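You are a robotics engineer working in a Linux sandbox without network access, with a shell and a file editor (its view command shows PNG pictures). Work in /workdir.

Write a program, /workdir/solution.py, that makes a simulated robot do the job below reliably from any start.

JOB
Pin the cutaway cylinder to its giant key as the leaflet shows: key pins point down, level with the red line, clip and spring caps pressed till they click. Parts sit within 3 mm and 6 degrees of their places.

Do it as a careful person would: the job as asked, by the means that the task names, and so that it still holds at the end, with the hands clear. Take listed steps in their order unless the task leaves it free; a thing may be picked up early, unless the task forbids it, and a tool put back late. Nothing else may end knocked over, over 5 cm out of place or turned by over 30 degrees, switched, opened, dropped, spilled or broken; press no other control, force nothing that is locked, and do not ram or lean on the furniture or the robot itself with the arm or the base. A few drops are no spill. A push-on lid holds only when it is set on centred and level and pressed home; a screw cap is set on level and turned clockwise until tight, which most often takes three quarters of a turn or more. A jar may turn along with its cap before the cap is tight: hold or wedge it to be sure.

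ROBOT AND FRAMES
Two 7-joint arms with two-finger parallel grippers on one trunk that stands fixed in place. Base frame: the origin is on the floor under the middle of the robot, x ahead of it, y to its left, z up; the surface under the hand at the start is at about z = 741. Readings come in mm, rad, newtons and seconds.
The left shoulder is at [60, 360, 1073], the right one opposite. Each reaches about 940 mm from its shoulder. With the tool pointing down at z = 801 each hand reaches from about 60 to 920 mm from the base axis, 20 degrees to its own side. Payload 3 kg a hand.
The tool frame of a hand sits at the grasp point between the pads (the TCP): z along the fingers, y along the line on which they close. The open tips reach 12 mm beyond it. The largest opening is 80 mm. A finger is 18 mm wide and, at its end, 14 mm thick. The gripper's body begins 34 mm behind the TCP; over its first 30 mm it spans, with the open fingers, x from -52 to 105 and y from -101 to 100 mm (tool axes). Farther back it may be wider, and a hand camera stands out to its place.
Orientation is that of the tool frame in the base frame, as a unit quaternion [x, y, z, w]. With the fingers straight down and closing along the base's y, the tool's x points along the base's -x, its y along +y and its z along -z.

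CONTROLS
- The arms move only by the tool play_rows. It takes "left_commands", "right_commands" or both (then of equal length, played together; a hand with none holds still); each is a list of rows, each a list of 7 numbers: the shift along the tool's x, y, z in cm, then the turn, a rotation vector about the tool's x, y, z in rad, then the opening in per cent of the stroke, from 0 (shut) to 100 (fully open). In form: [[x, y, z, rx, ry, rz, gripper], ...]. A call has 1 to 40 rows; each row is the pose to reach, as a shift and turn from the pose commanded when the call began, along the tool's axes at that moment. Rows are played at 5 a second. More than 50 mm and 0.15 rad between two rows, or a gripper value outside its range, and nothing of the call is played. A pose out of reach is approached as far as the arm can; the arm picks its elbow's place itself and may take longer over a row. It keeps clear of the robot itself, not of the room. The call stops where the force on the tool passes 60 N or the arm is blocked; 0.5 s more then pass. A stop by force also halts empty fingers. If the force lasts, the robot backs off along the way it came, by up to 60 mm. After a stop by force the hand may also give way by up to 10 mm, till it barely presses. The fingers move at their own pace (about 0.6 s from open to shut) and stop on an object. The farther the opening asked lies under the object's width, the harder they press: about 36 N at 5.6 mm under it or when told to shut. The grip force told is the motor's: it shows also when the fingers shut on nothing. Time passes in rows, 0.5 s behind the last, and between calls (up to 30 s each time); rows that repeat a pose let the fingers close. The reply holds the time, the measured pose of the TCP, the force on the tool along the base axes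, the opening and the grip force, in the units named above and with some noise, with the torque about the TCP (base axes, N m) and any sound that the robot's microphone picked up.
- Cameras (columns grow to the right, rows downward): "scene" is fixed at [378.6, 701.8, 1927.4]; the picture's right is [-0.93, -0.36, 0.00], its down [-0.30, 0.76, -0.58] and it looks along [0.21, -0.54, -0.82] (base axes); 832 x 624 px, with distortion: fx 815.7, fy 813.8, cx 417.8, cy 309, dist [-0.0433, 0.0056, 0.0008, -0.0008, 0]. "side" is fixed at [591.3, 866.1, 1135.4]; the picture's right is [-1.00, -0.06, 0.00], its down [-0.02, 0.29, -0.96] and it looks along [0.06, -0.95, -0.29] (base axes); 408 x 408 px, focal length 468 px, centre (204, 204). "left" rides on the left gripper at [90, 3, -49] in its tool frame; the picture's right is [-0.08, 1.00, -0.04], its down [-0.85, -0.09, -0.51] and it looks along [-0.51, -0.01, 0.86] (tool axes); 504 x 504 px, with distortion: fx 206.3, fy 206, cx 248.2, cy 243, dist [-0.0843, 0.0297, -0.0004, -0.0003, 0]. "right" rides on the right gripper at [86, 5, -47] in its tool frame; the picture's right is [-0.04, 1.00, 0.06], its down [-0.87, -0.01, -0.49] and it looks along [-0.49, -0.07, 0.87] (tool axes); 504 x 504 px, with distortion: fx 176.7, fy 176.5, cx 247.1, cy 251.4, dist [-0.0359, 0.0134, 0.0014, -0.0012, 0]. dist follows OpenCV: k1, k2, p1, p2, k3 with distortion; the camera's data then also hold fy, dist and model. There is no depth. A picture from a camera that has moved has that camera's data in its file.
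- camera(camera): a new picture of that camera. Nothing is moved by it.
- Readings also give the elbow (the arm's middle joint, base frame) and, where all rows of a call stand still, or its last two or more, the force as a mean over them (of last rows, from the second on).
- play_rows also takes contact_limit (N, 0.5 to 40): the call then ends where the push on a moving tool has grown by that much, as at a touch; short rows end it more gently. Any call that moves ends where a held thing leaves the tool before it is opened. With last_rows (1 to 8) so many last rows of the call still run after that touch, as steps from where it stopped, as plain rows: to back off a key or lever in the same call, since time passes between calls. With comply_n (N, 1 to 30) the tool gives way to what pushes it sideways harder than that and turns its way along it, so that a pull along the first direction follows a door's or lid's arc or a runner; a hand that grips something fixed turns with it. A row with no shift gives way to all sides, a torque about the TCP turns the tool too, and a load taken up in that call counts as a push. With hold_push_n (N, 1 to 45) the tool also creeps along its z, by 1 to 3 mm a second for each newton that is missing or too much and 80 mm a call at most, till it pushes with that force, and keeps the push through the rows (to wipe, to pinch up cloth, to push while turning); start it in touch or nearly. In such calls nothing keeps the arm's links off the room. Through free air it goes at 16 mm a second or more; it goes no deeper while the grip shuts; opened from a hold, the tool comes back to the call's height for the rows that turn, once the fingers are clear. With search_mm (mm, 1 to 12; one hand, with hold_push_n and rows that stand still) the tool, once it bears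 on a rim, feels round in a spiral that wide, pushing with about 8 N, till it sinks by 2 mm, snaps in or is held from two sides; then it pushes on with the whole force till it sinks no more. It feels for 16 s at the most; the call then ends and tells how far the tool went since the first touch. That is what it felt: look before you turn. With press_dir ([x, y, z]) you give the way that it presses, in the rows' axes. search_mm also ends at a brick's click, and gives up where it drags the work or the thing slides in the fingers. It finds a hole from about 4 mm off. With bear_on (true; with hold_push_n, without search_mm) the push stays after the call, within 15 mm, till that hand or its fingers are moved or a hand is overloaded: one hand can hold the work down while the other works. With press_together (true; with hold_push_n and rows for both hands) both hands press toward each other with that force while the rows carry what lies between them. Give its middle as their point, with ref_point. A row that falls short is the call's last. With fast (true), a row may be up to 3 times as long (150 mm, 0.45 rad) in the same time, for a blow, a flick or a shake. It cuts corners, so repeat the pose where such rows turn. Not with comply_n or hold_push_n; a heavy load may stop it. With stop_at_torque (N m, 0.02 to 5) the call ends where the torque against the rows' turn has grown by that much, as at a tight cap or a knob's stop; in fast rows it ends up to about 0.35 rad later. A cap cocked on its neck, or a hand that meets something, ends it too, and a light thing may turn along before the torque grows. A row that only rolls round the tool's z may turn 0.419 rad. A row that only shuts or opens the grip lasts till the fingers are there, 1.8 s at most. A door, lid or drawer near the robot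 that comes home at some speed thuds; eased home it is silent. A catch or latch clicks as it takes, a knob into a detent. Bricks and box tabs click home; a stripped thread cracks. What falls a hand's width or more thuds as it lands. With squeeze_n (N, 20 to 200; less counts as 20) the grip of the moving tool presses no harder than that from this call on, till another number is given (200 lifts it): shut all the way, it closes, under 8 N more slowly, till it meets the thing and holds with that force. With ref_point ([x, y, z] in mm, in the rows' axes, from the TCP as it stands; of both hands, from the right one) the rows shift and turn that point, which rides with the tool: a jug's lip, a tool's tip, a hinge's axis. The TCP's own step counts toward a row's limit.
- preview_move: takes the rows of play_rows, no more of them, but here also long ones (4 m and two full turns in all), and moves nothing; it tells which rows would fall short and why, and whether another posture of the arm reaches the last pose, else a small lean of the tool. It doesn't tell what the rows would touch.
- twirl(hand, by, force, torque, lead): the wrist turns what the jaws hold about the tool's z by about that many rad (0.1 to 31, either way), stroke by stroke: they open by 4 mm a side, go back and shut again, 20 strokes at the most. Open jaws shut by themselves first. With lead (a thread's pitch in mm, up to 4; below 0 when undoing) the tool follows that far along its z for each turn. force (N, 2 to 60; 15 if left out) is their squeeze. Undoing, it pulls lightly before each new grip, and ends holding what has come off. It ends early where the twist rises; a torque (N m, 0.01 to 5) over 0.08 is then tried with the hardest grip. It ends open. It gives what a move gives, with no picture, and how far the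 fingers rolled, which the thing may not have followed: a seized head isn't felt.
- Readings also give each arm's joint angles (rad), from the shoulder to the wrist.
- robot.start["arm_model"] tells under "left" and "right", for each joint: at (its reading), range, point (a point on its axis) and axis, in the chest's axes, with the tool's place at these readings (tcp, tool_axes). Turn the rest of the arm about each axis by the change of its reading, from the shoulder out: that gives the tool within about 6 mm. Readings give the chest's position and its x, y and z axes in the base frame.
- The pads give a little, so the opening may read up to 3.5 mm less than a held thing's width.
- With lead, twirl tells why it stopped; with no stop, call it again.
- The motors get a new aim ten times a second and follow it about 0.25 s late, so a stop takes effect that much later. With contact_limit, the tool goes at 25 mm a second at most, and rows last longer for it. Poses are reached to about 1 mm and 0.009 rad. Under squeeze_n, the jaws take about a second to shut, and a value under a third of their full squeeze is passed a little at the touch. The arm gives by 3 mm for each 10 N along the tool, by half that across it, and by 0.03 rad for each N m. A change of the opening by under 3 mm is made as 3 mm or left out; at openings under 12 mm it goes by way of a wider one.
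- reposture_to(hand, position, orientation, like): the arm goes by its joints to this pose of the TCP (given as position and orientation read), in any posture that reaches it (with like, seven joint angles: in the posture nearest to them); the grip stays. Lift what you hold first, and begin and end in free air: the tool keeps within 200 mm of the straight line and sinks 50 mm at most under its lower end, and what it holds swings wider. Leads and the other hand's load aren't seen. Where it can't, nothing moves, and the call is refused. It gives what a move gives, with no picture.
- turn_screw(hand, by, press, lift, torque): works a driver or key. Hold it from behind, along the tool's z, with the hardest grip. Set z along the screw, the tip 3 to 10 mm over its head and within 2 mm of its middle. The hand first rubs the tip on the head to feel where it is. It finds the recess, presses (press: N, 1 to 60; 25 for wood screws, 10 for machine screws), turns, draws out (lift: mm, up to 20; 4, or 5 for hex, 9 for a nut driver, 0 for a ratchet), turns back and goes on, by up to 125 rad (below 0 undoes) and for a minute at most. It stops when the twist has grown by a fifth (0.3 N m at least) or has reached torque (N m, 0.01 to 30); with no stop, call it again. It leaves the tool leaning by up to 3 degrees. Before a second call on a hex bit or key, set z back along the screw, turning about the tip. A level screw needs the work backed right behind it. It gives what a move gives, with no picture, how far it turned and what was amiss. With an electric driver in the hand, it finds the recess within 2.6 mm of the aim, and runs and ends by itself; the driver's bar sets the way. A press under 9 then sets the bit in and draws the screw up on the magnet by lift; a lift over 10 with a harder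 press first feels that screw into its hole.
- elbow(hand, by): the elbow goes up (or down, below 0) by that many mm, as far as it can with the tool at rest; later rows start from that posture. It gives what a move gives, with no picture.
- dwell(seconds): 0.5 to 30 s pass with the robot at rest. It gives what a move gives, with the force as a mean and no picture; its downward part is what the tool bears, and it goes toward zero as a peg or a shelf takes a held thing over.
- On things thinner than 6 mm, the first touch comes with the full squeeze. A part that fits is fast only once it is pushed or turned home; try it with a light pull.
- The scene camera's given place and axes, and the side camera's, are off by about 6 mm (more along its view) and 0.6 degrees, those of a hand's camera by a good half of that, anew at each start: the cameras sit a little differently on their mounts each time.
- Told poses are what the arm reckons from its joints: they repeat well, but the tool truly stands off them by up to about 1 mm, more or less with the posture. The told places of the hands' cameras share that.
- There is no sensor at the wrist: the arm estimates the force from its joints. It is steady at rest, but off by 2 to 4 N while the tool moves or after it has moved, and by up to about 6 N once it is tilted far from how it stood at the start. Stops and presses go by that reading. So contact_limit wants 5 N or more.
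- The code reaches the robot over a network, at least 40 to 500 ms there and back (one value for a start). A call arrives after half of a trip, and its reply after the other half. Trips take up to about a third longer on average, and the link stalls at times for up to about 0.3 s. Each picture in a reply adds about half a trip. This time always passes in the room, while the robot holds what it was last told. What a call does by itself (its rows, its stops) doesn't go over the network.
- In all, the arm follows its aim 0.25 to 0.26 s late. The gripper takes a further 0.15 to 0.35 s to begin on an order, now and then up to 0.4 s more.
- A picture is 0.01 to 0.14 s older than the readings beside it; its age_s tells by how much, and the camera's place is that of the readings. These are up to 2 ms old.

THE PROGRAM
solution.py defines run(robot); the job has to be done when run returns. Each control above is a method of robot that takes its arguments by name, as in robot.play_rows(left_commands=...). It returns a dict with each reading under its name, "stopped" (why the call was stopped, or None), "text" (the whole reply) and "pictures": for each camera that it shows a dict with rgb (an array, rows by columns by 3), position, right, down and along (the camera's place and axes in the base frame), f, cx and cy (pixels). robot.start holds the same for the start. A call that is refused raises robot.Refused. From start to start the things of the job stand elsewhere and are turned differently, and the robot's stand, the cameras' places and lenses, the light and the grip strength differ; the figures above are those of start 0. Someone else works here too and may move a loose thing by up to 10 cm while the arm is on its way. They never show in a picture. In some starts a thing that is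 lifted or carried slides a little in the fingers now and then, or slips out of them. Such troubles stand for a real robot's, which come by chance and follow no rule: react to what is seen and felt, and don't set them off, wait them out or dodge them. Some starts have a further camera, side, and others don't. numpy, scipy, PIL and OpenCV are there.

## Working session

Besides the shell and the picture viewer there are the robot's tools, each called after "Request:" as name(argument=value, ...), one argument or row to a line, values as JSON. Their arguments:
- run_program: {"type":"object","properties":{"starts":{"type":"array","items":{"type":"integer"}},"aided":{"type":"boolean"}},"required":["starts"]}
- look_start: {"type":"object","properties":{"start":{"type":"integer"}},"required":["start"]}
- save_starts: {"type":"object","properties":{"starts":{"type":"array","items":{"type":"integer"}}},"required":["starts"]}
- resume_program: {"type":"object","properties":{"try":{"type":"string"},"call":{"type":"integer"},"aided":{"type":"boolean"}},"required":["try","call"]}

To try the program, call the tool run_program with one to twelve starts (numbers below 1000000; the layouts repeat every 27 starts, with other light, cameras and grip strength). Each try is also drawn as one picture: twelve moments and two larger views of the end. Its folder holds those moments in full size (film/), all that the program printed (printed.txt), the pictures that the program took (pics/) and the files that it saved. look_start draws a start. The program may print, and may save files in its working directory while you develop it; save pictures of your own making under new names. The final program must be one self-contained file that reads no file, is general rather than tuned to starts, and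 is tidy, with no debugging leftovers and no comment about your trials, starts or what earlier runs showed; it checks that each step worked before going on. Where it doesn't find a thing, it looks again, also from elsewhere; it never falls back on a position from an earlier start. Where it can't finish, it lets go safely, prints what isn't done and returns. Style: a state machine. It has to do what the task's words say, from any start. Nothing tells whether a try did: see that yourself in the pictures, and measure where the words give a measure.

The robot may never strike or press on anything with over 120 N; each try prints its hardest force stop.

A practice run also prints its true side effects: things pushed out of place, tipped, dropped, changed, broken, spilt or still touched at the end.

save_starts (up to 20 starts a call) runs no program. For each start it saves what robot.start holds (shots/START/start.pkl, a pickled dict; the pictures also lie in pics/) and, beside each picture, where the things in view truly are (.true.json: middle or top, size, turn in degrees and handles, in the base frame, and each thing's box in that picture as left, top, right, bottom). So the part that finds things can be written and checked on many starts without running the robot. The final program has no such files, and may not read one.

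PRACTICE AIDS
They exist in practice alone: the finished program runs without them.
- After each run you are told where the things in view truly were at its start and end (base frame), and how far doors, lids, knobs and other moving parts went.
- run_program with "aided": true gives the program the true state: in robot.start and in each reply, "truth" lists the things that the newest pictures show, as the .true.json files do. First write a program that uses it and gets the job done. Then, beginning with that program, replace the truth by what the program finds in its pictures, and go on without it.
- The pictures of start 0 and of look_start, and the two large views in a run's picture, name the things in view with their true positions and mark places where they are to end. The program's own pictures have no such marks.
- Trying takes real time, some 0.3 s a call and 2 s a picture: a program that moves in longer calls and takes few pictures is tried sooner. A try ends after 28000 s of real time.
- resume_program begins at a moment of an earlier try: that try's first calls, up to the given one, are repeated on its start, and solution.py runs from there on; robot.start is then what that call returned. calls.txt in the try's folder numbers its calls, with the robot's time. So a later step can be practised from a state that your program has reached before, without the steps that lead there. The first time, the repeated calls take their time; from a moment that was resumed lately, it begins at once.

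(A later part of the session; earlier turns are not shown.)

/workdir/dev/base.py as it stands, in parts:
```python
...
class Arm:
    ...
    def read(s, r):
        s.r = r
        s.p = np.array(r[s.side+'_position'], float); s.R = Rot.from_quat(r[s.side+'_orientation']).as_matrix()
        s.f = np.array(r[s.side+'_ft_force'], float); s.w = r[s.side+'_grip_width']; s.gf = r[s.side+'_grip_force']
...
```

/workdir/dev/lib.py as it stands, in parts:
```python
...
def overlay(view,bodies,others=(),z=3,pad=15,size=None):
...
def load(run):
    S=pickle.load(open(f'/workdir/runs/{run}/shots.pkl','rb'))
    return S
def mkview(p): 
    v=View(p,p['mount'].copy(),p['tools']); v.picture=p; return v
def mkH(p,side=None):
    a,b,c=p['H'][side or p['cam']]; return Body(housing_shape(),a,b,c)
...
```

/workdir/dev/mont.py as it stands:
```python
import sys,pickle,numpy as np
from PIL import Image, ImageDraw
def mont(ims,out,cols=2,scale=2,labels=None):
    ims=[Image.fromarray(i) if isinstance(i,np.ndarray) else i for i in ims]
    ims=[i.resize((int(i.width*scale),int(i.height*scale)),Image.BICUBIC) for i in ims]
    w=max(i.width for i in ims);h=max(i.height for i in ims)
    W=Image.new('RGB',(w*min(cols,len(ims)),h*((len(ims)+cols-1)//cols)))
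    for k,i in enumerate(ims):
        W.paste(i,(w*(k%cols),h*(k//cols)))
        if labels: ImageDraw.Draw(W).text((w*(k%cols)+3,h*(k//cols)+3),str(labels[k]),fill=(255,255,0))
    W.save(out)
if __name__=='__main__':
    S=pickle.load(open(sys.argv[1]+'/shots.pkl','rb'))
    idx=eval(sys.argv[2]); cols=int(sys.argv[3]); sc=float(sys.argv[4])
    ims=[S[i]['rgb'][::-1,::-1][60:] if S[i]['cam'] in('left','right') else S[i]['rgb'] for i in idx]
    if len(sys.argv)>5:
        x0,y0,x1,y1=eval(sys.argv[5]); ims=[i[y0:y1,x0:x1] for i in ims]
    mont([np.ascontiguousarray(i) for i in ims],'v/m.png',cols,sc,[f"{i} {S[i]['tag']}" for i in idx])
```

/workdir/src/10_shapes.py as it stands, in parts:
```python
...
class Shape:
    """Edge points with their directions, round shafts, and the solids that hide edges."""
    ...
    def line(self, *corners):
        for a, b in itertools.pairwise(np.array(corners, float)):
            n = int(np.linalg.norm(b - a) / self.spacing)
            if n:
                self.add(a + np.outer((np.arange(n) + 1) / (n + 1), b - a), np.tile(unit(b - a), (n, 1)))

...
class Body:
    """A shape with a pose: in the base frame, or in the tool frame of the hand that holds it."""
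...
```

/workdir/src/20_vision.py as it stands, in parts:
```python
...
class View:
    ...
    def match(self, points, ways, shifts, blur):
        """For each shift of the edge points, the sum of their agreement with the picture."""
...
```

```bash
cd /workdir && cat > dev/stats.py <<'EOF'
import sys,re,numpy as np,collections
np.set_printoptions(precision=2,suppress=True,linewidth=200)
D=collections.defaultdict(list)
for d in sys.argv[1:]:
    h=''
    for l in open(d+'/log.txt'):
        if l.startswith('====='): h=l[6:].strip()
        m=re.match(r'([a-z ]+?) [\[\-\d]',l)
        if m and not l.startswith(' '):
            v=[float(x) for x in re.findall(r'-?\d+\.?\d*',l)]; k=m.group(1)
            if k.startswith(('rack ','cuts')): k=k[:4]+'*'
            if k in('gauge','there','colour','proud'): k+=' '+('keypin' if 'key pin' in h else h.split()[0])
            D[k].append(v)
            if k.startswith('gauge') and (v[0]<.5 or max(map(abs,v[5:8]))>3 or max(map(abs,v[8:11]))>3.6): print(d[5:],h,l.strip())
for k,v in D.items():
    try:
        v=np.array(v); print(k,len(v),'min',v.min(0),'mean',v.mean(0),'max',v.max(0)) if v.shape[1]<6 else print(k,len(v),'mean',v.mean(0),'sd',v.std(0))
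    except Exception as e: print(k,'ragged')
EOF
python3 dev/stats.py runs/014_*; python3 dev/mont.py runs/014_start102 "[88,89,92]" 3 1.0
```

```text
014_start103 spring cap left 50.0 call 370 shot 81 gauge 0.83 0.84 [-0.24 0.10 0.24] [-0.39 -0.00 1.45] [-0.00 3.81 -0.00]
housing 16 min [0.61] mean [0.68] max [0.75]
calib 16 mean [756.75  -4.68 740.2   -1.84   1.     0.86   0.98   0.45  -0.32  -2.17] sd [ 9.5  44.13  6.29  2.86  0.02  0.02  0.04  1.95  1.84  3.19]
rack 24 min [0.39 0.44 0.35 0.42 0.34] mean [0.65 0.67 0.67 0.65 0.65] max [0.78 0.79 0.8  0.76 0.76]
rack* 24 min [   0.65  -60.17 -271.86   14.12   -0.15] mean [ 0.77 16.91 74.75 17.89  0.01] max [  0.9   85.6  248.4   21.89   0.34]
clip 8 min [  0.51   0.66 111.11 219.33  29.48] mean [  0.6    0.75 111.38 219.58  30.64] max [  0.65   0.85 111.79 219.85  32.15]
gauge clip 8 mean [ 0.83  0.89 -0.28  0.23  0.27 -2.1  -0.03  0.86 -0.   -0.53 -0.  ] sd [0.08 0.02 0.18 0.11 0.21 0.44 0.07 0.43 0.   0.5  0.  ]
clip height 8 min [21.3] mean [23.02] max [30.41]
proud clip 8 min [ 0.5 -8.3 -0.1 14.2] mean [ 0.91 -6.38  1.96 17.62] max [ 1.26 -4.8   3.   20.4 ]
clip seat 8 mean [ 0.81 -0.   81.33 58.42  0.    0.28  0.  ] sd [0.09 0.17 1.68 1.21 0.   0.66 0.  ]
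key 8 min [   0.52    0.69  -80.44 -315.14   34.5 ] mean [   0.58    0.75  -79.49 -313.65   35.53] max [   0.63    0.79  -78.54 -312.     36.84]
cuts* 8 min [0.5  0.58] mean [0.55 0.65] max [0.6  0.69]
gauge key 8 mean [ 0.74  0.93  0.4   0.16  0.29  0.02 -1.25  0.18  0.14  0.01  0.01] sd [0.02 0.03 0.25 0.07 0.18 0.06 0.64 0.43 0.32 0.01 0.01]
key depth 24 min [8.28] mean [74.02] max [143.75]
key seat 8 min [  0.66  -0.02 -78.91  48.41] mean [  0.77   0.   -77.65  48.73] max [  0.93   0.01 -76.91  48.88]
grasp 116 min [  3.   -60.13   4.  ] mean [ 4.97 -5.29  4.  ] max [17.   35.27  4.  ]
there keypin 41 min [0.47] mean [0.76] max [0.87]
gauge keypin 40 mean [ 0.81  0.87 -0.18  0.02  0.09  1.01 -0.    0.48 -0.    1.43  0.  ] sd [0.07 0.03 0.23 0.2  0.38 0.61 0.04 0.42 0.   0.92 0.  ]
entry 114 min [ -1.    -1.    -1.7   -0.89 -11.86] mean [-0.01  0.    0.03 -0.03 -6.93] max [1.   1.   1.   1.05 0.34]
deep 109 min [-32.66 -32.34] mean [-18.01 -17.96] max [-10.83 -10.84]
colour keypin 40 min [0.01] mean [0.04] max [0.08]
there driver 39 min [0.39] mean [0.66] max [0.89]
gauge driver 35 mean [ 0.78  0.86 -0.2  -0.01  0.18  0.75  0.    0.58  0.    1.17  0.  ] sd [0.05 0.03 0.18 0.2  0.31 0.71 0.04 0.59 0.   0.42 0.  ]
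colour driver 35 min [0.] mean [0.04] max [0.06]
there spring 37 min [-0.14] mean [0.76] max [0.89]
gauge spring 34 mean [ 0.77  0.84 -0.17 -0.11  0.22  1.15 -0.01  0.74 -0.    2.29  0.  ] sd [0.09 0.02 0.18 0.18 0.2  0.78 0.06 0.42 0.01 1.05 0.  ]
proud spring 34 min [-0.35 -9.9  -5.4  12.5 ] mean [ 0.33 -5.44 -1.59 19.58] max [ 0.78 -2.6   4.3  27.5 ]
colour spring 34 min [0.] mean [0.02] max [0.04]
```

View /workdir/v/m.png

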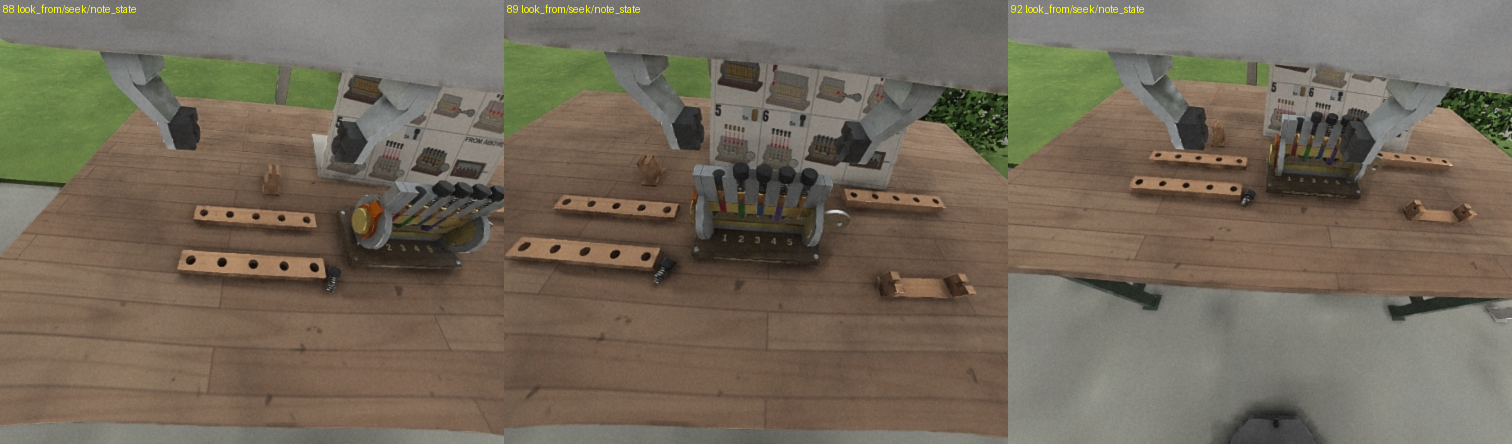

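```bash
cd /workdir && cat > /tmp/t5.py <<'EOF'
exec(open('dev/lib.py').read())
def wire(v,b,boxes,pad=25,size=(740,480)):
    s=Shape(2.5)
    for a,c in boxes:
        for z in (a[2],c[2]): s.line((a[0],a[1],z),(c[0],a[1],z),(c[0],c[1],z),(a[0],c[1],z),(a[0],a[1],z))
    return overlay(v,[Body(s,b.p,b.R,b.scale)],size=size,pad=pad)
S=load('014_start102');ims=[]
for i in (2,5):
    H=mkH(S[30],S[i]['cam']);S[i]['mount']=[q for q in S[20:] if q['cam']==S[i]['cam']][0]['mount']
    ims.append(wire(mkview(S[i]),H,[((-52,-95,0),(52,95,18))]))
q=S[27]['part'];H=mkH(S[27],'right');k=Body(None,*q['body'],H.scale)
ims.append(wire(mkview(S[23]),k,[((-17,y-6,-35.6),(17,y+6,-2.5)) for y in(9,117)]))
q=S[20]['part'];k=Body(None,*q['body'],H.scale)
ims.append(wire(mkview(S[19]),k,[((-14,-11,-30.6),(14,11,16))]))
mont(ims,'v/m.png',2,1)
EOF
python3 /tmp/t5.py; python3 - <<'EOF'
import glob,os
print([d for d in range(29) if os.path.exists(f'/workdir/shots/{d}/pics/000_side.png')])
EOF
```

```text
[0, 1, 2, 3, 4, 5, 6, 7, 8, 9, 10, 11, 12, 13, 14, 15, 16, 17, 18, 19, 20, 21, 22, 23, 24, 25, 26, 27, 28]
```

View /workdir/v/m.png

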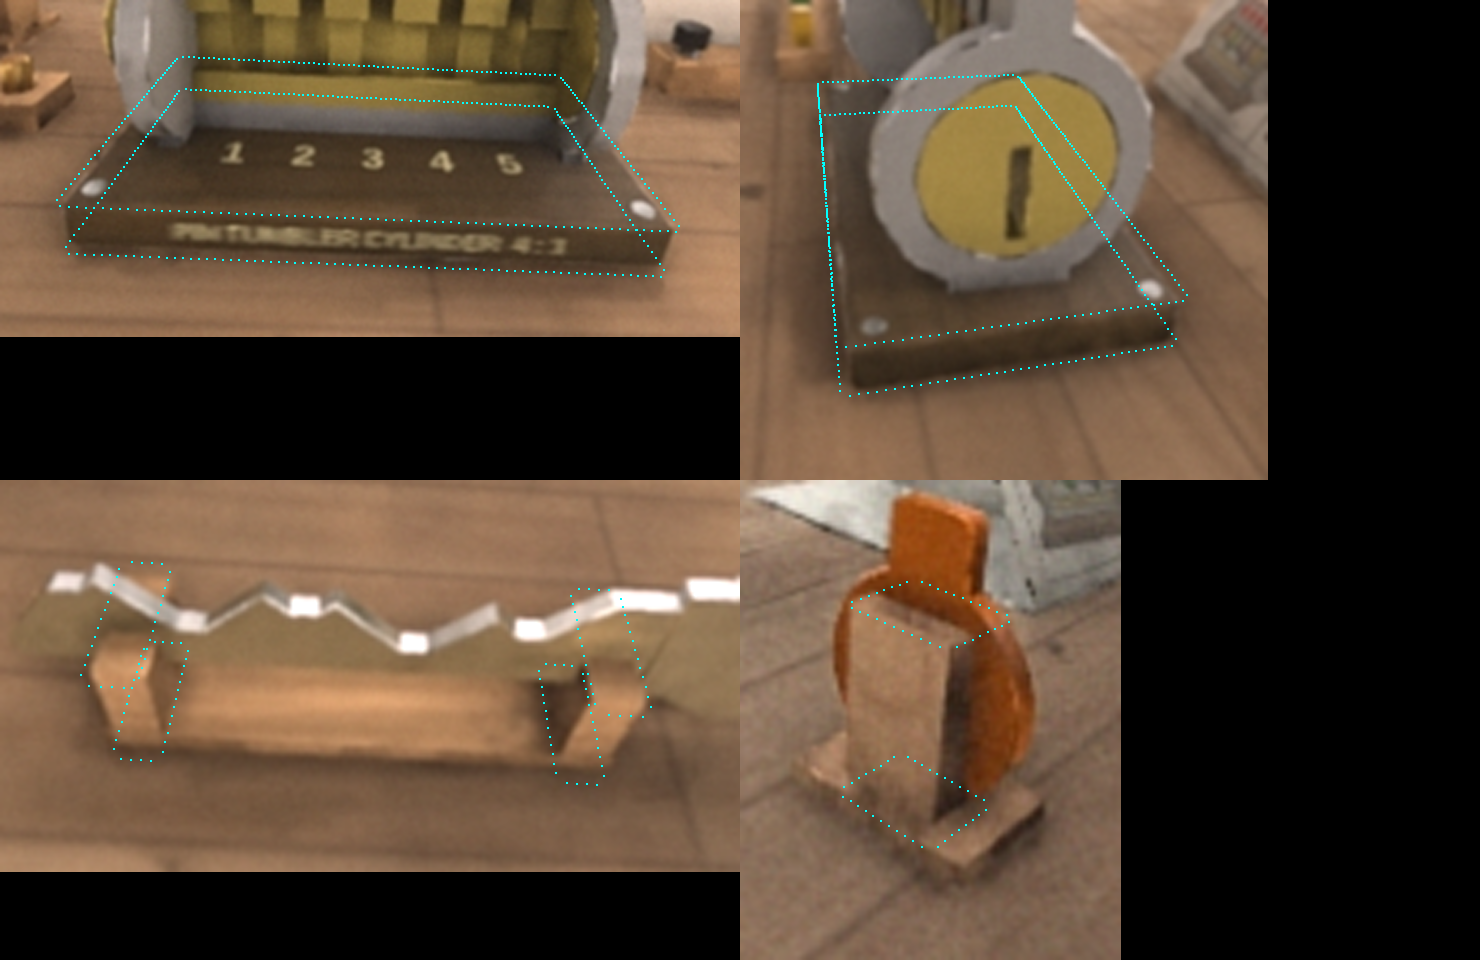

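```bash
cd /workdir && wc -l src/*.py dev/*.py dev/*.sh && cat src/00_head.py src/10_shapes.py
```

```text
   41 src/00_head.py
  252 src/10_shapes.py
  208 src/20_vision.py
  127 src/30_arm.py
  514 src/40_job.py
   67 dev/base.py
   25 dev/e1.py
   42 dev/e2.py
   31 dev/e3.py
   68 dev/e4.py
  130 dev/e5.py
    8 dev/e6.py
    2 dev/full.py
   68 dev/geo.py
   59 dev/hook.py
   42 dev/lib.py
    8 dev/lint.py
   18 dev/mont.py
   18 dev/stats.py
    1 dev/brief.sh
    1 dev/mk.sh
    1 dev/odd.sh
 1731 total
"""Pins the cutaway cylinder to its giant key: clip, key, key pins, driver pins, spring caps.

Things are located by fitting their edges in the pictures of the two hand cameras.
Lengths are in mm. The cylinder's frame lies on the table under its middle bore, with x away
from the robot, y from the keyway to the clip, and z up.
"""
import itertools
import re
from collections import Counter

import cv2
import numpy as np
from scipy.optimize import linear_sum_assignment
from scipy.spatial.transform import Rotation

X, Y, Z = np.eye(3)


def turn(axis, degrees):
    return Rotation.from_rotvec(np.radians(degrees) * np.asarray(axis, float)).as_matrix()


def rotvec(matrix):
    return Rotation.from_matrix(matrix).as_rotvec()


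def from_rotvec(vector):
    return Rotation.from_rotvec(vector).as_matrix()


def unit(v):
    return v / np.maximum(np.linalg.norm(v, axis=-1, keepdims=True), 1e-9)


def grid(xs, ys, zs):
    return np.stack(np.meshgrid(xs, ys, zs, indexing="ij"), -1).reshape(-1, 3).astype(float)


def span(half, step):
    n = int(round(half / step))
    return np.arange(-n, n + 1) * float(step)


# ---------------------------------------------------------------- shapes
# The kit's measures for a bore pitch of 25; the true size is fitted as one common scale.

BORES = (50.0, 25.0, 0.0, -25.0, -50.0)
BORE_R, CUT_X, BACK_X = 6.85, -5.25, 11.1
TOP, SHEAR, AXIS, END = 131.4, 86.0, 57.7, 77.8
KEYWAY_Z, GROOVE_Y = 50.1, 81.3
KEY_TIP, KEY_CUT_0, BOW_Y, BOW_R, BLADE = 144.0, 78.3, -28.7, 26.9, 14.55
CLIP_R, CLIP_TOP, CLIP_TAB = 26.1, 38.6, 11.1
PIN_R, PIN_POINT, CAP_R, CAP_HEAD, SPRING_R = 6.35, 6.0, 9.05, 11.5, 5.6
LENGTH = {"red": 26.3, "blue": 30.1, "yellow": 33.9, "green": 37.8, "purple": 41.6,
          "driver": 22.8, "cap": 33.7}
KEY_PINS = ("red", "blue", "yellow", "green", "purple")
RACK_PITCH, RACK_FLOOR = 43.75, 4.2
TINT = {"red": (0.56, 0.23, 0.21), "blue": (0.25, 0.30, 0.45), "yellow": (0.49, 0.39, 0.12),
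        "green": (0.27, 0.45, 0.28), "purple": (0.35, 0.255, 0.395), "driver": (0.455, 0.37, 0.175),
        "cap": (0.35, 0.335, 0.315)}


class Shape:
    """Edge points with their directions, round shafts, and the solids that hide edges."""

    def __init__(self, spacing=3.0):
        self.spacing = spacing
        self.points, self.ways = np.zeros((0, 3)), np.zeros((0, 3))
        self.shafts, self.solids = [], []

    def add(self, points, ways):
        self.points = np.vstack([self.points, points])
        self.ways = np.vstack([self.ways, ways])

    def line(self, *corners):
        for a, b in itertools.pairwise(np.array(corners, float)):
            n = int(np.linalg.norm(b - a) / self.spacing)
            if n:
                self.add(a + np.outer((np.arange(n) + 1) / (n + 1), b - a), np.tile(unit(b - a), (n, 1)))

    def arc(self, centre, u, v, radius, first=0, last=360):
        n = max(2, int(np.radians(last - first) * radius / self.spacing))
        a = np.radians(first + (last - first) * (np.arange(n) + 0.5) / n)[:, None]
        self.add(centre + radius * (np.cos(a) * u + np.sin(a) * v), np.cos(a) * v - np.sin(a) * u)

    def box(self, a, b, round_about=None):
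        """A solid box, or the cylinder in it about the axis with the given number."""
        a, b = np.array(a, float), np.array(b, float)
        self.solids.append(((a + b) / 2, abs(b - a) / 2, round_about))

    def shaft(self, top, length, radius, end_radius=None):
        self.shafts.append((top, length, radius, end_radius or radius))
        core = (end_radius or radius) - 1
        self.box(top + (-core, -core, -length), top + (core, core, -0.3), 2)

    def pin(self, kind, top):
        length = LENGTH[kind]
        if kind == "cap":
            self.arc(top - 0.3 * Z, X, Y, CAP_R - 0.3)
            self.shaft(top, CAP_HEAD, CAP_R)
            self.shaft(top - CAP_HEAD * Z, length - CAP_HEAD, SPRING_R)
        elif kind == "driver":
            self.arc(top - 0.3 * Z, X, Y, PIN_R - 0.7)
            self.arc(top - (length - 0.3) * Z, X, Y, PIN_R - 0.7)
            self.shaft(top, length - 0.3, PIN_R)
        else:
            self.arc(top - 0.3 * Z, X, Y, PIN_R - 0.3)
            self.shaft(top, length - PIN_POINT, PIN_R)
            self.shaft(top - (length - PIN_POINT) * Z, PIN_POINT, PIN_R, 1.5)

    def edges(self, eye):
        points, ways = [self.points], [self.ways]
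        for top, length, radius, end_radius in self.shafts:
            shares, (x, y, _) = np.arange(1.5, length - 0.9, self.spacing) / length, eye - top
            off = np.arccos(min(1.0, radius / np.hypot(x, y)))
            for a in np.arctan2(y, x) + np.array([off, -off]):
                out = np.array([np.cos(a), np.sin(a), 0])
                side = (end_radius - radius) * out - length * Z
                points.append(top + radius * out + np.outer(shares, side))
                ways.append(np.tile(unit(side), (len(shares), 1)))
        return np.vstack(points), np.vstack(ways)

    def distance(self, points):
        """How near the points come to the boxes round the solids."""
        return min((abs(points - centre) - half).max(1).min() for centre, half, _ in self.solids)

    def hides(self, eye, points, margin):
        hidden = np.zeros(len(points), bool)
        ray = points - eye + 1e-9
        for centre, half, axis in self.solids:
            half, start = half + margin, eye - centre
            t = np.stack([(-half - start) / ray, (half - start) / ray])
            enter, leave = t.min(0).max(1), t.max(0).min(1)
            if axis is not None:
                across = [i for i in range(3) if i != axis]
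                s, r = start[across], ray[:, across]
                a, b = (r * r).sum(1), r @ s
                root = np.sqrt(np.maximum(b * b - a * (s @ s - half[across[0]] ** 2), 0))
                enter, leave = np.maximum(enter, (-b - root) / a), np.minimum(leave, (-b + root) / a)
            hidden |= (enter < leave) & (enter < 1) & (enter > 0)
        return hidden


def housing_shape():
    s = Shape()
    slot, ring, wall = 4.45, 39.3, 69.2
    s.line((CUT_X, END, TOP), (BACK_X, END, TOP), (BACK_X, -END, TOP), (CUT_X, -END, TOP))
    for y in BORES:
        s.arc((0, y, TOP), X, Y, BORE_R, -125, 125)
        for side in (-slot, slot):
            s.line((CUT_X, y + side, 65), (CUT_X, y + side, TOP - 3))
    for y in BORES[1:]:
        for z in (TOP, 64.5):
            s.line((CUT_X, y + slot, z), (CUT_X, y + 25 - slot, z))
    s.line((CUT_X, -60, 28.2), (CUT_X, 60, 28.2))
    for side in (-1, 1):
        for x in (CUT_X, BACK_X):
            s.line((x, side * END, 98), (x, side * END, TOP))
        s.arc((0, side * END, AXIS), X, Z, ring, 100, 238)
        s.arc((0, side * END, AXIS), X, Z, ring, -58, 72)
        s.arc((0, side * wall, AXIS), X, Z, ring, 100, 238)
        s.box((-ring, side * wall, AXIS - ring), (ring, side * END, AXIS + ring), 1)
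        s.line((side * 3.1, -END, KEYWAY_Z - 15.4), (side * 3.1, -END, KEYWAY_Z + 15.4))
        s.line((-3.1, -END, KEYWAY_Z + side * 15.4), (3.1, -END, KEYWAY_Z + side * 15.4))
    s.arc((0, -END, AXIS), X, Z, 28.5)
    for y in (84.8, 89.8):
        s.arc((0, y, AXIS), X, Z, 19.1)
    s.box((-19.1, 84.8, AXIS - 19.1), (19.1, 89.8, AXIS + 19.1), 1)
    s.box((CUT_X, -END, 18), (BACK_X, END, TOP))
    s.box((0, -END, AXIS - 27), (28, END, AXIS + 27))
    s.box((-52, -95, 0), (52, 95, 18))
    return s


def cut_height(kind):
    return SHEAR - LENGTH[kind] - KEYWAY_Z + 0.3


def key_shape(order=None, outline=True):
    """Origin in the middle of the shoulder, y to the tip; order names the pin of each cut."""
    s = Shape()
    half, shoulder = 2.5, 19.2
    for x in (-half, half) if outline else ():
        s.line((x, KEY_TIP - 9, 6.0), (x, KEY_TIP, -5.7), (x, KEY_TIP, -12.2))
        s.line((x, KEY_TIP - 3, -BLADE), (x, 0, -BLADE))
        s.line((x, 0, BLADE), (x, 6, BLADE))
        for side in (-1, 1):
            s.line((x, 0, side * BLADE), (x, 0, side * shoulder), (x, -9.5, side * shoulder))
        s.arc((x, BOW_Y, 0), Y, Z, BOW_R, 47, 313)
        s.arc((x, -42.1, 0), Y, Z, 6.0)
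    s.box((-half, BOW_Y - BOW_R, -BOW_R), (half, BOW_Y + BOW_R, BOW_R), 0)
    s.box((-half, -10, -shoulder), (half, 0, shoulder))
    s.box((-half, 0, -BLADE), (half, KEY_TIP, -5.5))
    if order:
        y = np.arange(7.5, KEY_CUT_0 + BORES[0] + 3, 2.0)

        def profile(at):
            cuts = [cut_height(k) + np.maximum(abs(at - KEY_CUT_0 - b) - 3.5, 0) for k, b in zip(order, BORES)]
            return np.minimum(np.min(cuts, 0), BLADE)

        before, z, after = profile(y - 0.7), profile(y), profile(y + 0.7)
        straight = abs(before + after - 2 * z) < 0.05
        for x in (-half, half):
            s.add(np.c_[0 * y + x, y, z][straight], unit(np.c_[0 * y, 0 * y + 1.4, after - before])[straight])
    return s


def cradle_shape():
    """The two posts of the key's cradle, in the key's frame."""
    s = Shape()
    for y in (9, 117):
        s.box((-17, y - 6, -36), (17, y + 6, -2.5))
        s.line((-17, y, -2.5), (17, y, -2.5))
    return s


def clip_shape():
    """Origin in the middle of the ring, which stands across y with its tab up."""
    s = Shape(2.0)
    half = 2.6
    for y in (-half, half):
        s.line((-CLIP_TAB, y, 24), (-CLIP_TAB, y, CLIP_TOP), (CLIP_TAB, y, CLIP_TOP), (CLIP_TAB, y, 24))
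        s.arc((0, y, 0), X, Z, CLIP_R, -46, 62)
        s.arc((0, y, 0), X, Z, CLIP_R, 118, 226)
        s.arc((0, y, 0), X, Z, 13.3, 0, 180)
        for side in (-1, 1):
            s.line((side * 13.3, y, 0), (side * 13.3, y, -11), (side * 15.7, y, -19))
    s.box((-CLIP_R, -half, -CLIP_R), (CLIP_R, half, CLIP_R), 1)
    s.box((-CLIP_TAB, -half, 0), (CLIP_TAB, half, CLIP_TOP))
    return s


def holder_shape():
    """The two cheeks of the clip's holder, in the clip's frame."""
    s = Shape()
    for side in (-1, 1):
        s.box((-14, side * 4, -31), (14, side * 11, 16))
        s.line((-16, side * 11, 16), (16, side * 11, 16))
    return s


def pin_shape(kind):
    """A pin or spring cap, with its origin in the middle of its top."""
    s = Shape(1.5)
    s.pin(kind, np.zeros(3))
    return s


def rack_shape():
    """Origin in the middle of the rack's top."""
    s = Shape(5.0)
    x, y = 13.6, 101.4
    s.line((-x, -y, 0), (-x, y, 0), (x, y, 0), (x, -y, 0), (-x, -y, 0))
    s.box((-x, -y, -18), (x, y, 0))
    return s


def hand_shape(opening, camera=False):
    """The gripper in its tool frame; the edges are those of the pads."""
    s = Shape(1.5)
    for side in (-1, 1):
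        pad, back, outer = (side * (opening / 2 + d) for d in (1.5, 9.0, 14.3))
        s.line((8.8, pad, 9.4), (8.8, back, 9.4), (8.8, back, -6), (-8.8, back, -6), (-8.8, pad, -6))
        s.box((-9, side * opening / 2, -6), (9, outer, 9.5))
        s.box((-10, back, -15), (10, outer + side * 7, -6))
        s.box((-10.5, back + side * 3, -36), (10.5, outer + side * 12.5, -15))
    s.box((-20, -101, -60), (20, 101, -36))
    s.box((-32, -101, -110), (32, 101, -60))
    if camera:
        s.box((78, -13, -70), (104, 19, -43))
    return s


class Body:
    """A shape with a pose: in the base frame, or in the tool frame of the hand that holds it."""

    def __init__(self, shape, p, R=None, scale=1.0, hand=None):
        self.shape, self.scale, self.hand = shape, scale, hand
        self.p, self.R = np.array(p, float), np.eye(3) if R is None else R.copy()
        self.support = 0.0

    def at(self, x=0.0, y=0.0, z=0.0):
        return self.p + self.R @ np.array([x, y, z]) * self.scale

    def pose(self, view):
        if self.hand is None:
            return self.p, self.R
        p, R, _ = view.tools[self.hand]
        return p + R @ self.p, R @ self.R

    @property
    def yaw(self):
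        return np.degrees(np.arctan2(-self.R[0, 1], self.R[1, 1]))
```

```bash
cd /workdir && cat src/20_vision.py src/30_arm.py
```

```text
# ---------------------------------------------------------------- vision

def sample(image, uv):
    flat = np.asarray(uv, np.float32).reshape(len(uv), -1, 2)
    return cv2.remap(image, flat, None, cv2.INTER_CUBIC).reshape(uv.shape[:-1] + image.shape[2:])


class View:
    """An undistorted picture with its camera. mount corrects the camera's told place and axes."""

    BORDER = 40

    def __init__(self, picture, mount, tools):
        self.picture, self.mount, self.tools = picture, mount, tools
        self.told_eye = np.array(picture["position"], float)
        u, _, vt = np.linalg.svd(np.array([picture[k] for k in ("right", "down", "along")], float).T)
        self.told_axes = u @ vt
        self.play, self.slack = np.zeros(6), 0.15
        lens = np.array([[picture["f"], 0, picture["cx"]],
                         [0, picture.get("fy", picture["f"]), picture["cy"]], [0, 0, 1.0]])
        self.K = lens + self.BORDER * np.outer(X + Y, Z)
        rgb = np.asarray(picture["rgb"], np.float32)
        rows, columns = rgb.shape[:2]
        mx, my = cv2.initUndistortRectifyMap(
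            lens, np.array(picture.get("dist", np.zeros(5)), float), None, self.K,
            (columns + 2 * self.BORDER, rows + 2 * self.BORDER), cv2.CV_32FC1)
        self.rgb = cv2.remap(rgb * (100 / max(rgb.mean(), 1)), mx, my, cv2.INTER_CUBIC,
                             borderMode=cv2.BORDER_REPLICATE)
        self.valid = (mx > 4) & (my > 4) & (mx < columns - 5) & (my < rows - 5)
        self.valid[[0, -1]] = self.valid[:, [0, -1]] = False
        self.smooth = cv2.GaussianBlur(self.rgb, (0, 0), 0.7)
        self.hands = [Body(hand_shape(opening), p, R) for p, R, opening in tools.values()]
        self.fields = {}

    @property
    def eye(self):
        return self.told_eye + self.told_axes @ (self.mount + self.play)[:3]

    @property
    def axes(self):
        return self.told_axes @ from_rotvec((self.mount + self.play)[3:])

    def project(self, points):
        q = (points - self.eye) @ self.axes @ self.K.T
        return q[..., :2] / np.maximum(q[..., 2:], 1.0)

    def ray(self, uv):
        return unit(np.c_[uv, np.ones(len(uv))] @ np.linalg.inv(self.K).T @ self.axes.T)

    def pixel(self, u, v):
        rows, columns = self.valid.shape
        return np.clip(v + 0.5, 0, rows - 1).astype(np.int32), np.clip(u + 0.5, 0, columns - 1).astype(np.int32)

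    def sees(self, points, bodies=(), own=None):
        seen = self.valid[self.pixel(*self.project(points).T)]
        for body in [*bodies, *self.hands]:
            p, R = body.pose(self)
            seen &= ~body.shape.hides((self.eye - p) @ R / body.scale, (points - p) @ R / body.scale,
                                      -0.15 if body is own else 1.2)
        return seen

    def edges(self, body):
        p, R = body.pose(self)
        points, ways = body.shape.edges((self.eye - p) @ R / body.scale)
        return p + body.scale * points @ R.T, ways @ R.T

    def colours(self, points):
        return sample(self.smooth, self.project(points))

    def field(self, blur):
        """Edge directions as complex numbers of the doubled angle, of length 1 on a clear edge."""
        if blur not in self.fields:
            image = cv2.GaussianBlur(self.rgb, (0, 0), blur)
            g = (cv2.Sobel(image, -1, 1, 0) + 1j * cv2.Sobel(image, -1, 0, 1)) / 8
            self.fields[blur] = (g * g).sum(2) / ((abs(g) ** 2).sum(2) + (5 / blur) ** 2) * self.valid
        return self.fields[blur]

    def match(self, points, ways, shifts, blur):
        """For each shift of the edge points, the sum of their agreement with the picture."""
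        to_picture = (self.axes @ self.K.T).astype(np.float32)
        base, d = (points - self.eye).astype(np.float32) @ to_picture, ways.astype(np.float32) @ to_picture
        scores = []
        for i in range(0, len(shifts), 2000):
            q = base + (shifts[i:i + 2000].astype(np.float32) @ to_picture)[:, None]
            depth = np.maximum(q[..., 2], 1)
            u, v = q[..., 0] / depth, q[..., 1] / depth
            a, b = d[:, 0] - u * d[:, 2], d[:, 1] - v * d[:, 2]
            f = self.field(blur)[self.pixel(u, v)]
            scores.append(((f.real * (b * b - a * a) - 2 * f.imag * a * b) / (a * a + b * b + 1e-6)).sum(1))
        return np.concatenate(scores)

    def nearest_edges(self, uv, normal, reach):
        """How far along each normal the likeliest edge lies, and how clear it is (0 to 1)."""
        steps = span(reach + 1.5, 0.5)
        along = np.c_[-normal[:, 1], normal[:, 0]]
        where = (uv[:, None, None] + steps[:, None, None] * normal[:, None, None]
                 + span(1.2, 1.2)[:, None] * along[:, None, None])
        profile = sample(self.smooth, where).mean(2)
        change = profile[:, 2:] - profile[:, :-2]
        slope = np.linalg.norm(change - 0.4 * change.mean(2, keepdims=True), axis=2)
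        a, b, c = slope[:, :-2], slope[:, 1:-1], slope[:, 2:]
        clear = b * b / (b * b + 16) * ((b >= a) & (b > c))
        k = (clear * b ** 0.3 * np.exp(-(steps[2:-2] / reach) ** 2)).argmax(1)
        i = np.arange(len(uv)), k
        return steps[2:-2][k] + 0.25 * (c[i] - a[i]) / np.maximum(2 * b[i] - a[i] - c[i], 1e-3), clear[i]


def matches(views, body, shifts, others=(), blur=1.2, most=200):
    """How well the body's edges agree with the views (at most 1), for each shift in its own axes."""
    total, count = np.zeros(len(shifts)), 0
    for view in views:
        p, R = body.pose(view)
        points, ways = view.edges(body)
        if abs(shifts).max() > 40:
            seen = ~body.shape.hides((view.eye - p) @ R / body.scale, (points - p) @ R / body.scale, -0.15)
        else:
            seen = view.sees(points, [body, *others], body)
        keep = np.flatnonzero(seen)[::seen.sum() // most + 1]
        total += view.match(points[keep], ways[keep], shifts @ R.T, blur)
        count += len(keep)
    return total / max(count, 10)


def search(views, body, shifts, turns=(np.eye(3),), others=(), blur=1.2, most=200):
    """Moves the body to the best of the shifts and turns (in its own axes); gives the match."""
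    p0, R0 = body.p, body.R
    best = (-1.0, p0, R0)
    for T in turns:
        body.R = R0 @ T
        scores = matches(views, body, shifts @ T, others, blur, most)
        if scores.max() > best[0]:
            best = (scores.max(), p0 + R0 @ shifts[scores.argmax()], body.R)
    score, body.p, body.R = best
    return score


def off_colour(views, points, kind):
    """How far the colour at the points is from that of this kind of part."""
    colour = np.maximum(np.median(np.vstack([view.colours(points) for view in views]), 0), 1)
    return np.linalg.norm(colour / colour.sum() - TINT[kind])


def fit(views, loose, others=(), reaches=(4, 3, 2, 1.5, 1.5), calibrate=False, only=None):
    """Fits bodies to the edges in the views and notes in each the share of its edges found.

    loose maps each body to how far it may be off: three shifts and three turns (degrees) in its
    own axes, then its scale if that is open too. only may name the bodies to use in a view.
    With calibrate, the cameras' mounts are fitted as well.
    """
    sigma, slots = [], {}

    def allow(thing, values):
        if id(thing) not in slots:
            slots[id(thing)] = slice(len(sigma), len(sigma) + len(values))
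            sigma.extend([*values[:3], *np.radians(values[3:6]), *values[6:]])

    for body, values in loose.items():
        allow(body, (*values, 0)[:7])
    for view in views:
        allow(view, [view.slack] * 3 + [view.slack / 5] * 3)
        allow(view.mount, [4.0 * calibrate] * 3 + [0.5 * calibrate] * 3)
        view.play[:] = 0
    sigma = np.array(sigma)
    moved = np.zeros(len(sigma))
    for reach in reaches:
        rows, gaps, weights = [], [], []
        found = {body: [] for body in loose}
        for view in views:
            for body in (only or {}).get(view, loose):
                points, ways = view.edges(body)
                seen = view.sees(points, [*(only or {}).get(view, loose), *others], body)
                if seen.sum() < 3:
                    continue
                points, ways = points[seen], ways[seen]
                uv = view.project(points)
                along = unit(view.project(points + 0.1 * ways) - uv)
                normal = np.c_[along[:, 1], -along[:, 0]]
                gap, clear = view.nearest_edges(uv, normal, reach)
                g = np.stack([((view.project(points + 0.01 * e) - uv) * normal).sum(1) * 100 for e in (X, Y, Z)], 1)
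                p, R = body.pose(view)
                J = np.zeros((len(points), len(sigma)))
                J[:, slots[id(body)]] = np.c_[g @ R, np.cross(points - p, g) @ R, ((points - p) * g).sum(1)]
                camera = -np.c_[g @ view.axes, np.cross(points - view.eye, g) @ view.axes]
                J[:, slots[id(view)]] = J[:, slots[id(view.mount)]] = camera
                rows.append(J * sigma)
                gaps.append(gap)
                weights.append(clear)
                found[body].extend((abs(gap) < 0.9) & (clear > 0.35))
        for body, hits in found.items():
            body.support = sum(hits) / max(len(hits), 12)
        if not rows:
            return
        J, gap, clear = np.vstack(rows), np.concatenate(gaps), np.concatenate(weights)
        step = np.zeros(len(sigma))
        for width in (reach, reach / 2, reach / 3, reach / 3):
            w = 2 * clear / (1 + ((gap - J @ step) / width) ** 2) ** 1.5
            step = np.linalg.solve((J.T * w) @ J + np.eye(len(sigma)), J.T @ (w * gap) - moved)
        moved += step
        step = step * sigma
        for body in loose:
            d = step[slots[id(body)]]
            body.p, body.R, body.scale = body.p + body.R @ d[:3], body.R @ from_rotvec(d[3:6]), body.scale * (1 + d[6])
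        for view in views:
            view.play += step[slots[id(view)]]
        for mount in {id(view.mount): view.mount for view in views}.values():
            mount += step[slots[id(mount)]]


# ---------------------------------------------------------------- arms

FINGER_TIP, FINGER_HALF = 11.5, 9.0
HAND_LENGTH, WRIST_OFFSET, EASY_REACH = 207.0, 88.0, 706.0


class Blocked(Exception):
    """The hand has met something where the way was thought free, and has backed off."""


class Slipped(Exception):
    """The held part has left the fingers."""


def attitude(yaw, lean):
    """Tool axes with the fingers down, leant forward by lean, then turned about the vertical."""
    return turn(Z, yaw) @ turn(Y, -lean) @ np.diag([-1.0, 1.0, -1.0])


def low_corner(R):
    """From the TCP to the lowest edge of the fingertips."""
    return R @ [FINGER_HALF if R[2, 0] <= 0 else -FINGER_HALF, 0, FINGER_TIP]


class Arm:
    def __init__(self, robot, side, readings):
        self.robot, self.side, self.readings = robot, side, readings
        self.sign = 1 if side == "left" else -1
        self.shoulder = np.add(robot.start["chest position"], robot.start["arm_model"][side]["point"][0])
        self.aim, self.aim_R = self.p, self.R
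        self.attitude = self.R
        self.opening = min(self.width, 80.0)
        self.holding = self.clicked = False
        self.mount = np.zeros(6)

    def reading(self, name):
        return np.array(self.readings[f"{self.side}_{name}"], float)

    @property
    def p(self):
        return self.reading("position")

    @property
    def R(self):
        return Rotation.from_quat(self.reading("orientation")).as_matrix()

    @property
    def force(self):
        return self.reading("ft_force")

    @property
    def width(self):
        return float(self.reading("grip_width"))

    def stretch(self, p, R):
        """Distance from the shoulder to the wrist at this pose."""
        flange = (p - self.shoulder) @ R - HAND_LENGTH * Z
        return np.hypot(np.hypot(flange[0], flange[1]) - WRIST_OFFSET, flange[2])

    def within_reach(self, p, R):
        """The place drawn level towards the shoulder, as far as needed to reach it."""
        inward = unit((self.shoulder - p) * [1, 1, 0])
        return next((q for q in p + np.outer(np.arange(0, 400, 4), inward) if self.stretch(q, R) < EASY_REACH), p)

    def play(self, poses, touching=False, **options):
        """Plays poses as rows and keeps track of the commanded pose, which the rows count from."""
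        start = self.aim, self.aim_R
        for first in range(0, len(poses), 40):
            part = poses[first:first + 40]
            rows = [np.r_[(p - self.aim) @ self.aim_R / 10, rotvec(self.aim_R.T @ R), self.opening / 0.8].tolist()
                    for p, R in part]
            reply = self.robot.play_rows(**{f"{self.side}_commands": rows}, **options)
            self.readings.update(reply)
            self.clicked |= bool(re.search(r"heard:.*(snap|click)", reply["text"]))
            if not reply["stopped"]:
                self.aim, self.aim_R = part[-1]
                continue
            if "on the row's line" in reply["text"]:
                line = [(a + (b - a) * t, R) for (a, _), (b, R) in itertools.pairwise([(self.aim, None), *part])
                        for t in np.linspace(0, 1, 40)]
                self.aim, self.aim_R = min(line, key=lambda pose: np.linalg.norm(pose[0] - self.p))
            else:
                self.aim, self.aim_R = self.p, self.R
            break
        if self.holding and self.width < 2:
            self.holding = False
            raise Slipped
        if touching or options:
            return
        lag, twist = self.p - self.aim, rotvec(self.aim_R.T @ self.R)
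        astray = np.linalg.norm(lag) > 3 or np.linalg.norm(twist) > 0.03
        if "passed its limit" in reply["text"] or (astray and np.linalg.norm(self.force) > 15):
            self.play([(self.p + 10 * unit(start[0] - self.p), self.aim_R)] * 2, touching=True)
            raise Blocked
        trust = 1.0 if astray else 0.4
        self.aim, self.aim_R = self.aim + trust * lag, self.aim_R @ from_rotvec(trust * twist)

    def move(self, *way, step=35.0, rest=1, **options):
        """Moves through places or (place, axes) pairs, by at most step mm a row; tells whether it got there."""
        poses, p0, R0 = [], self.aim, self.aim_R
        for goal in way:
            p, R = goal if isinstance(goal, tuple) else (goal, self.attitude)
            swing = rotvec(R0.T @ R)
            n = int(max(np.linalg.norm(p - p0) / step, np.linalg.norm(swing) / 0.12)) + 1
            poses += [(p0 + (p - p0) * i / n, R0 @ from_rotvec(swing * i / n)) for i in range(1, n + 1)]
            p0, R0, self.attitude = p, R, R
        self.play(poses + poses[-1:] * rest, **options)
        return np.linalg.norm(self.p - p0) < 2.5

    def settle(self, p, tolerance=0.35, axes=(X, Y)):
        """Aims anew until the measured place is the wanted one along the axes."""
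        for _ in range(3):
            if not tolerance < abs(np.array(axes) @ (p - self.p)).max() < 2.5:
                break
            self.move(p)

    def set_opening(self, opening):
        self.opening, self.holding = opening, False
        self.play([(self.aim, self.aim_R)] * 4, touching=True)

    def grip(self, thickness):
        """Shuts the fingers; tells whether they hold something of that thickness."""
        self.set_opening(0)
        self.holding = max(thickness - 4.5, 2) < self.width < thickness + 1.5
        return self.holding
```

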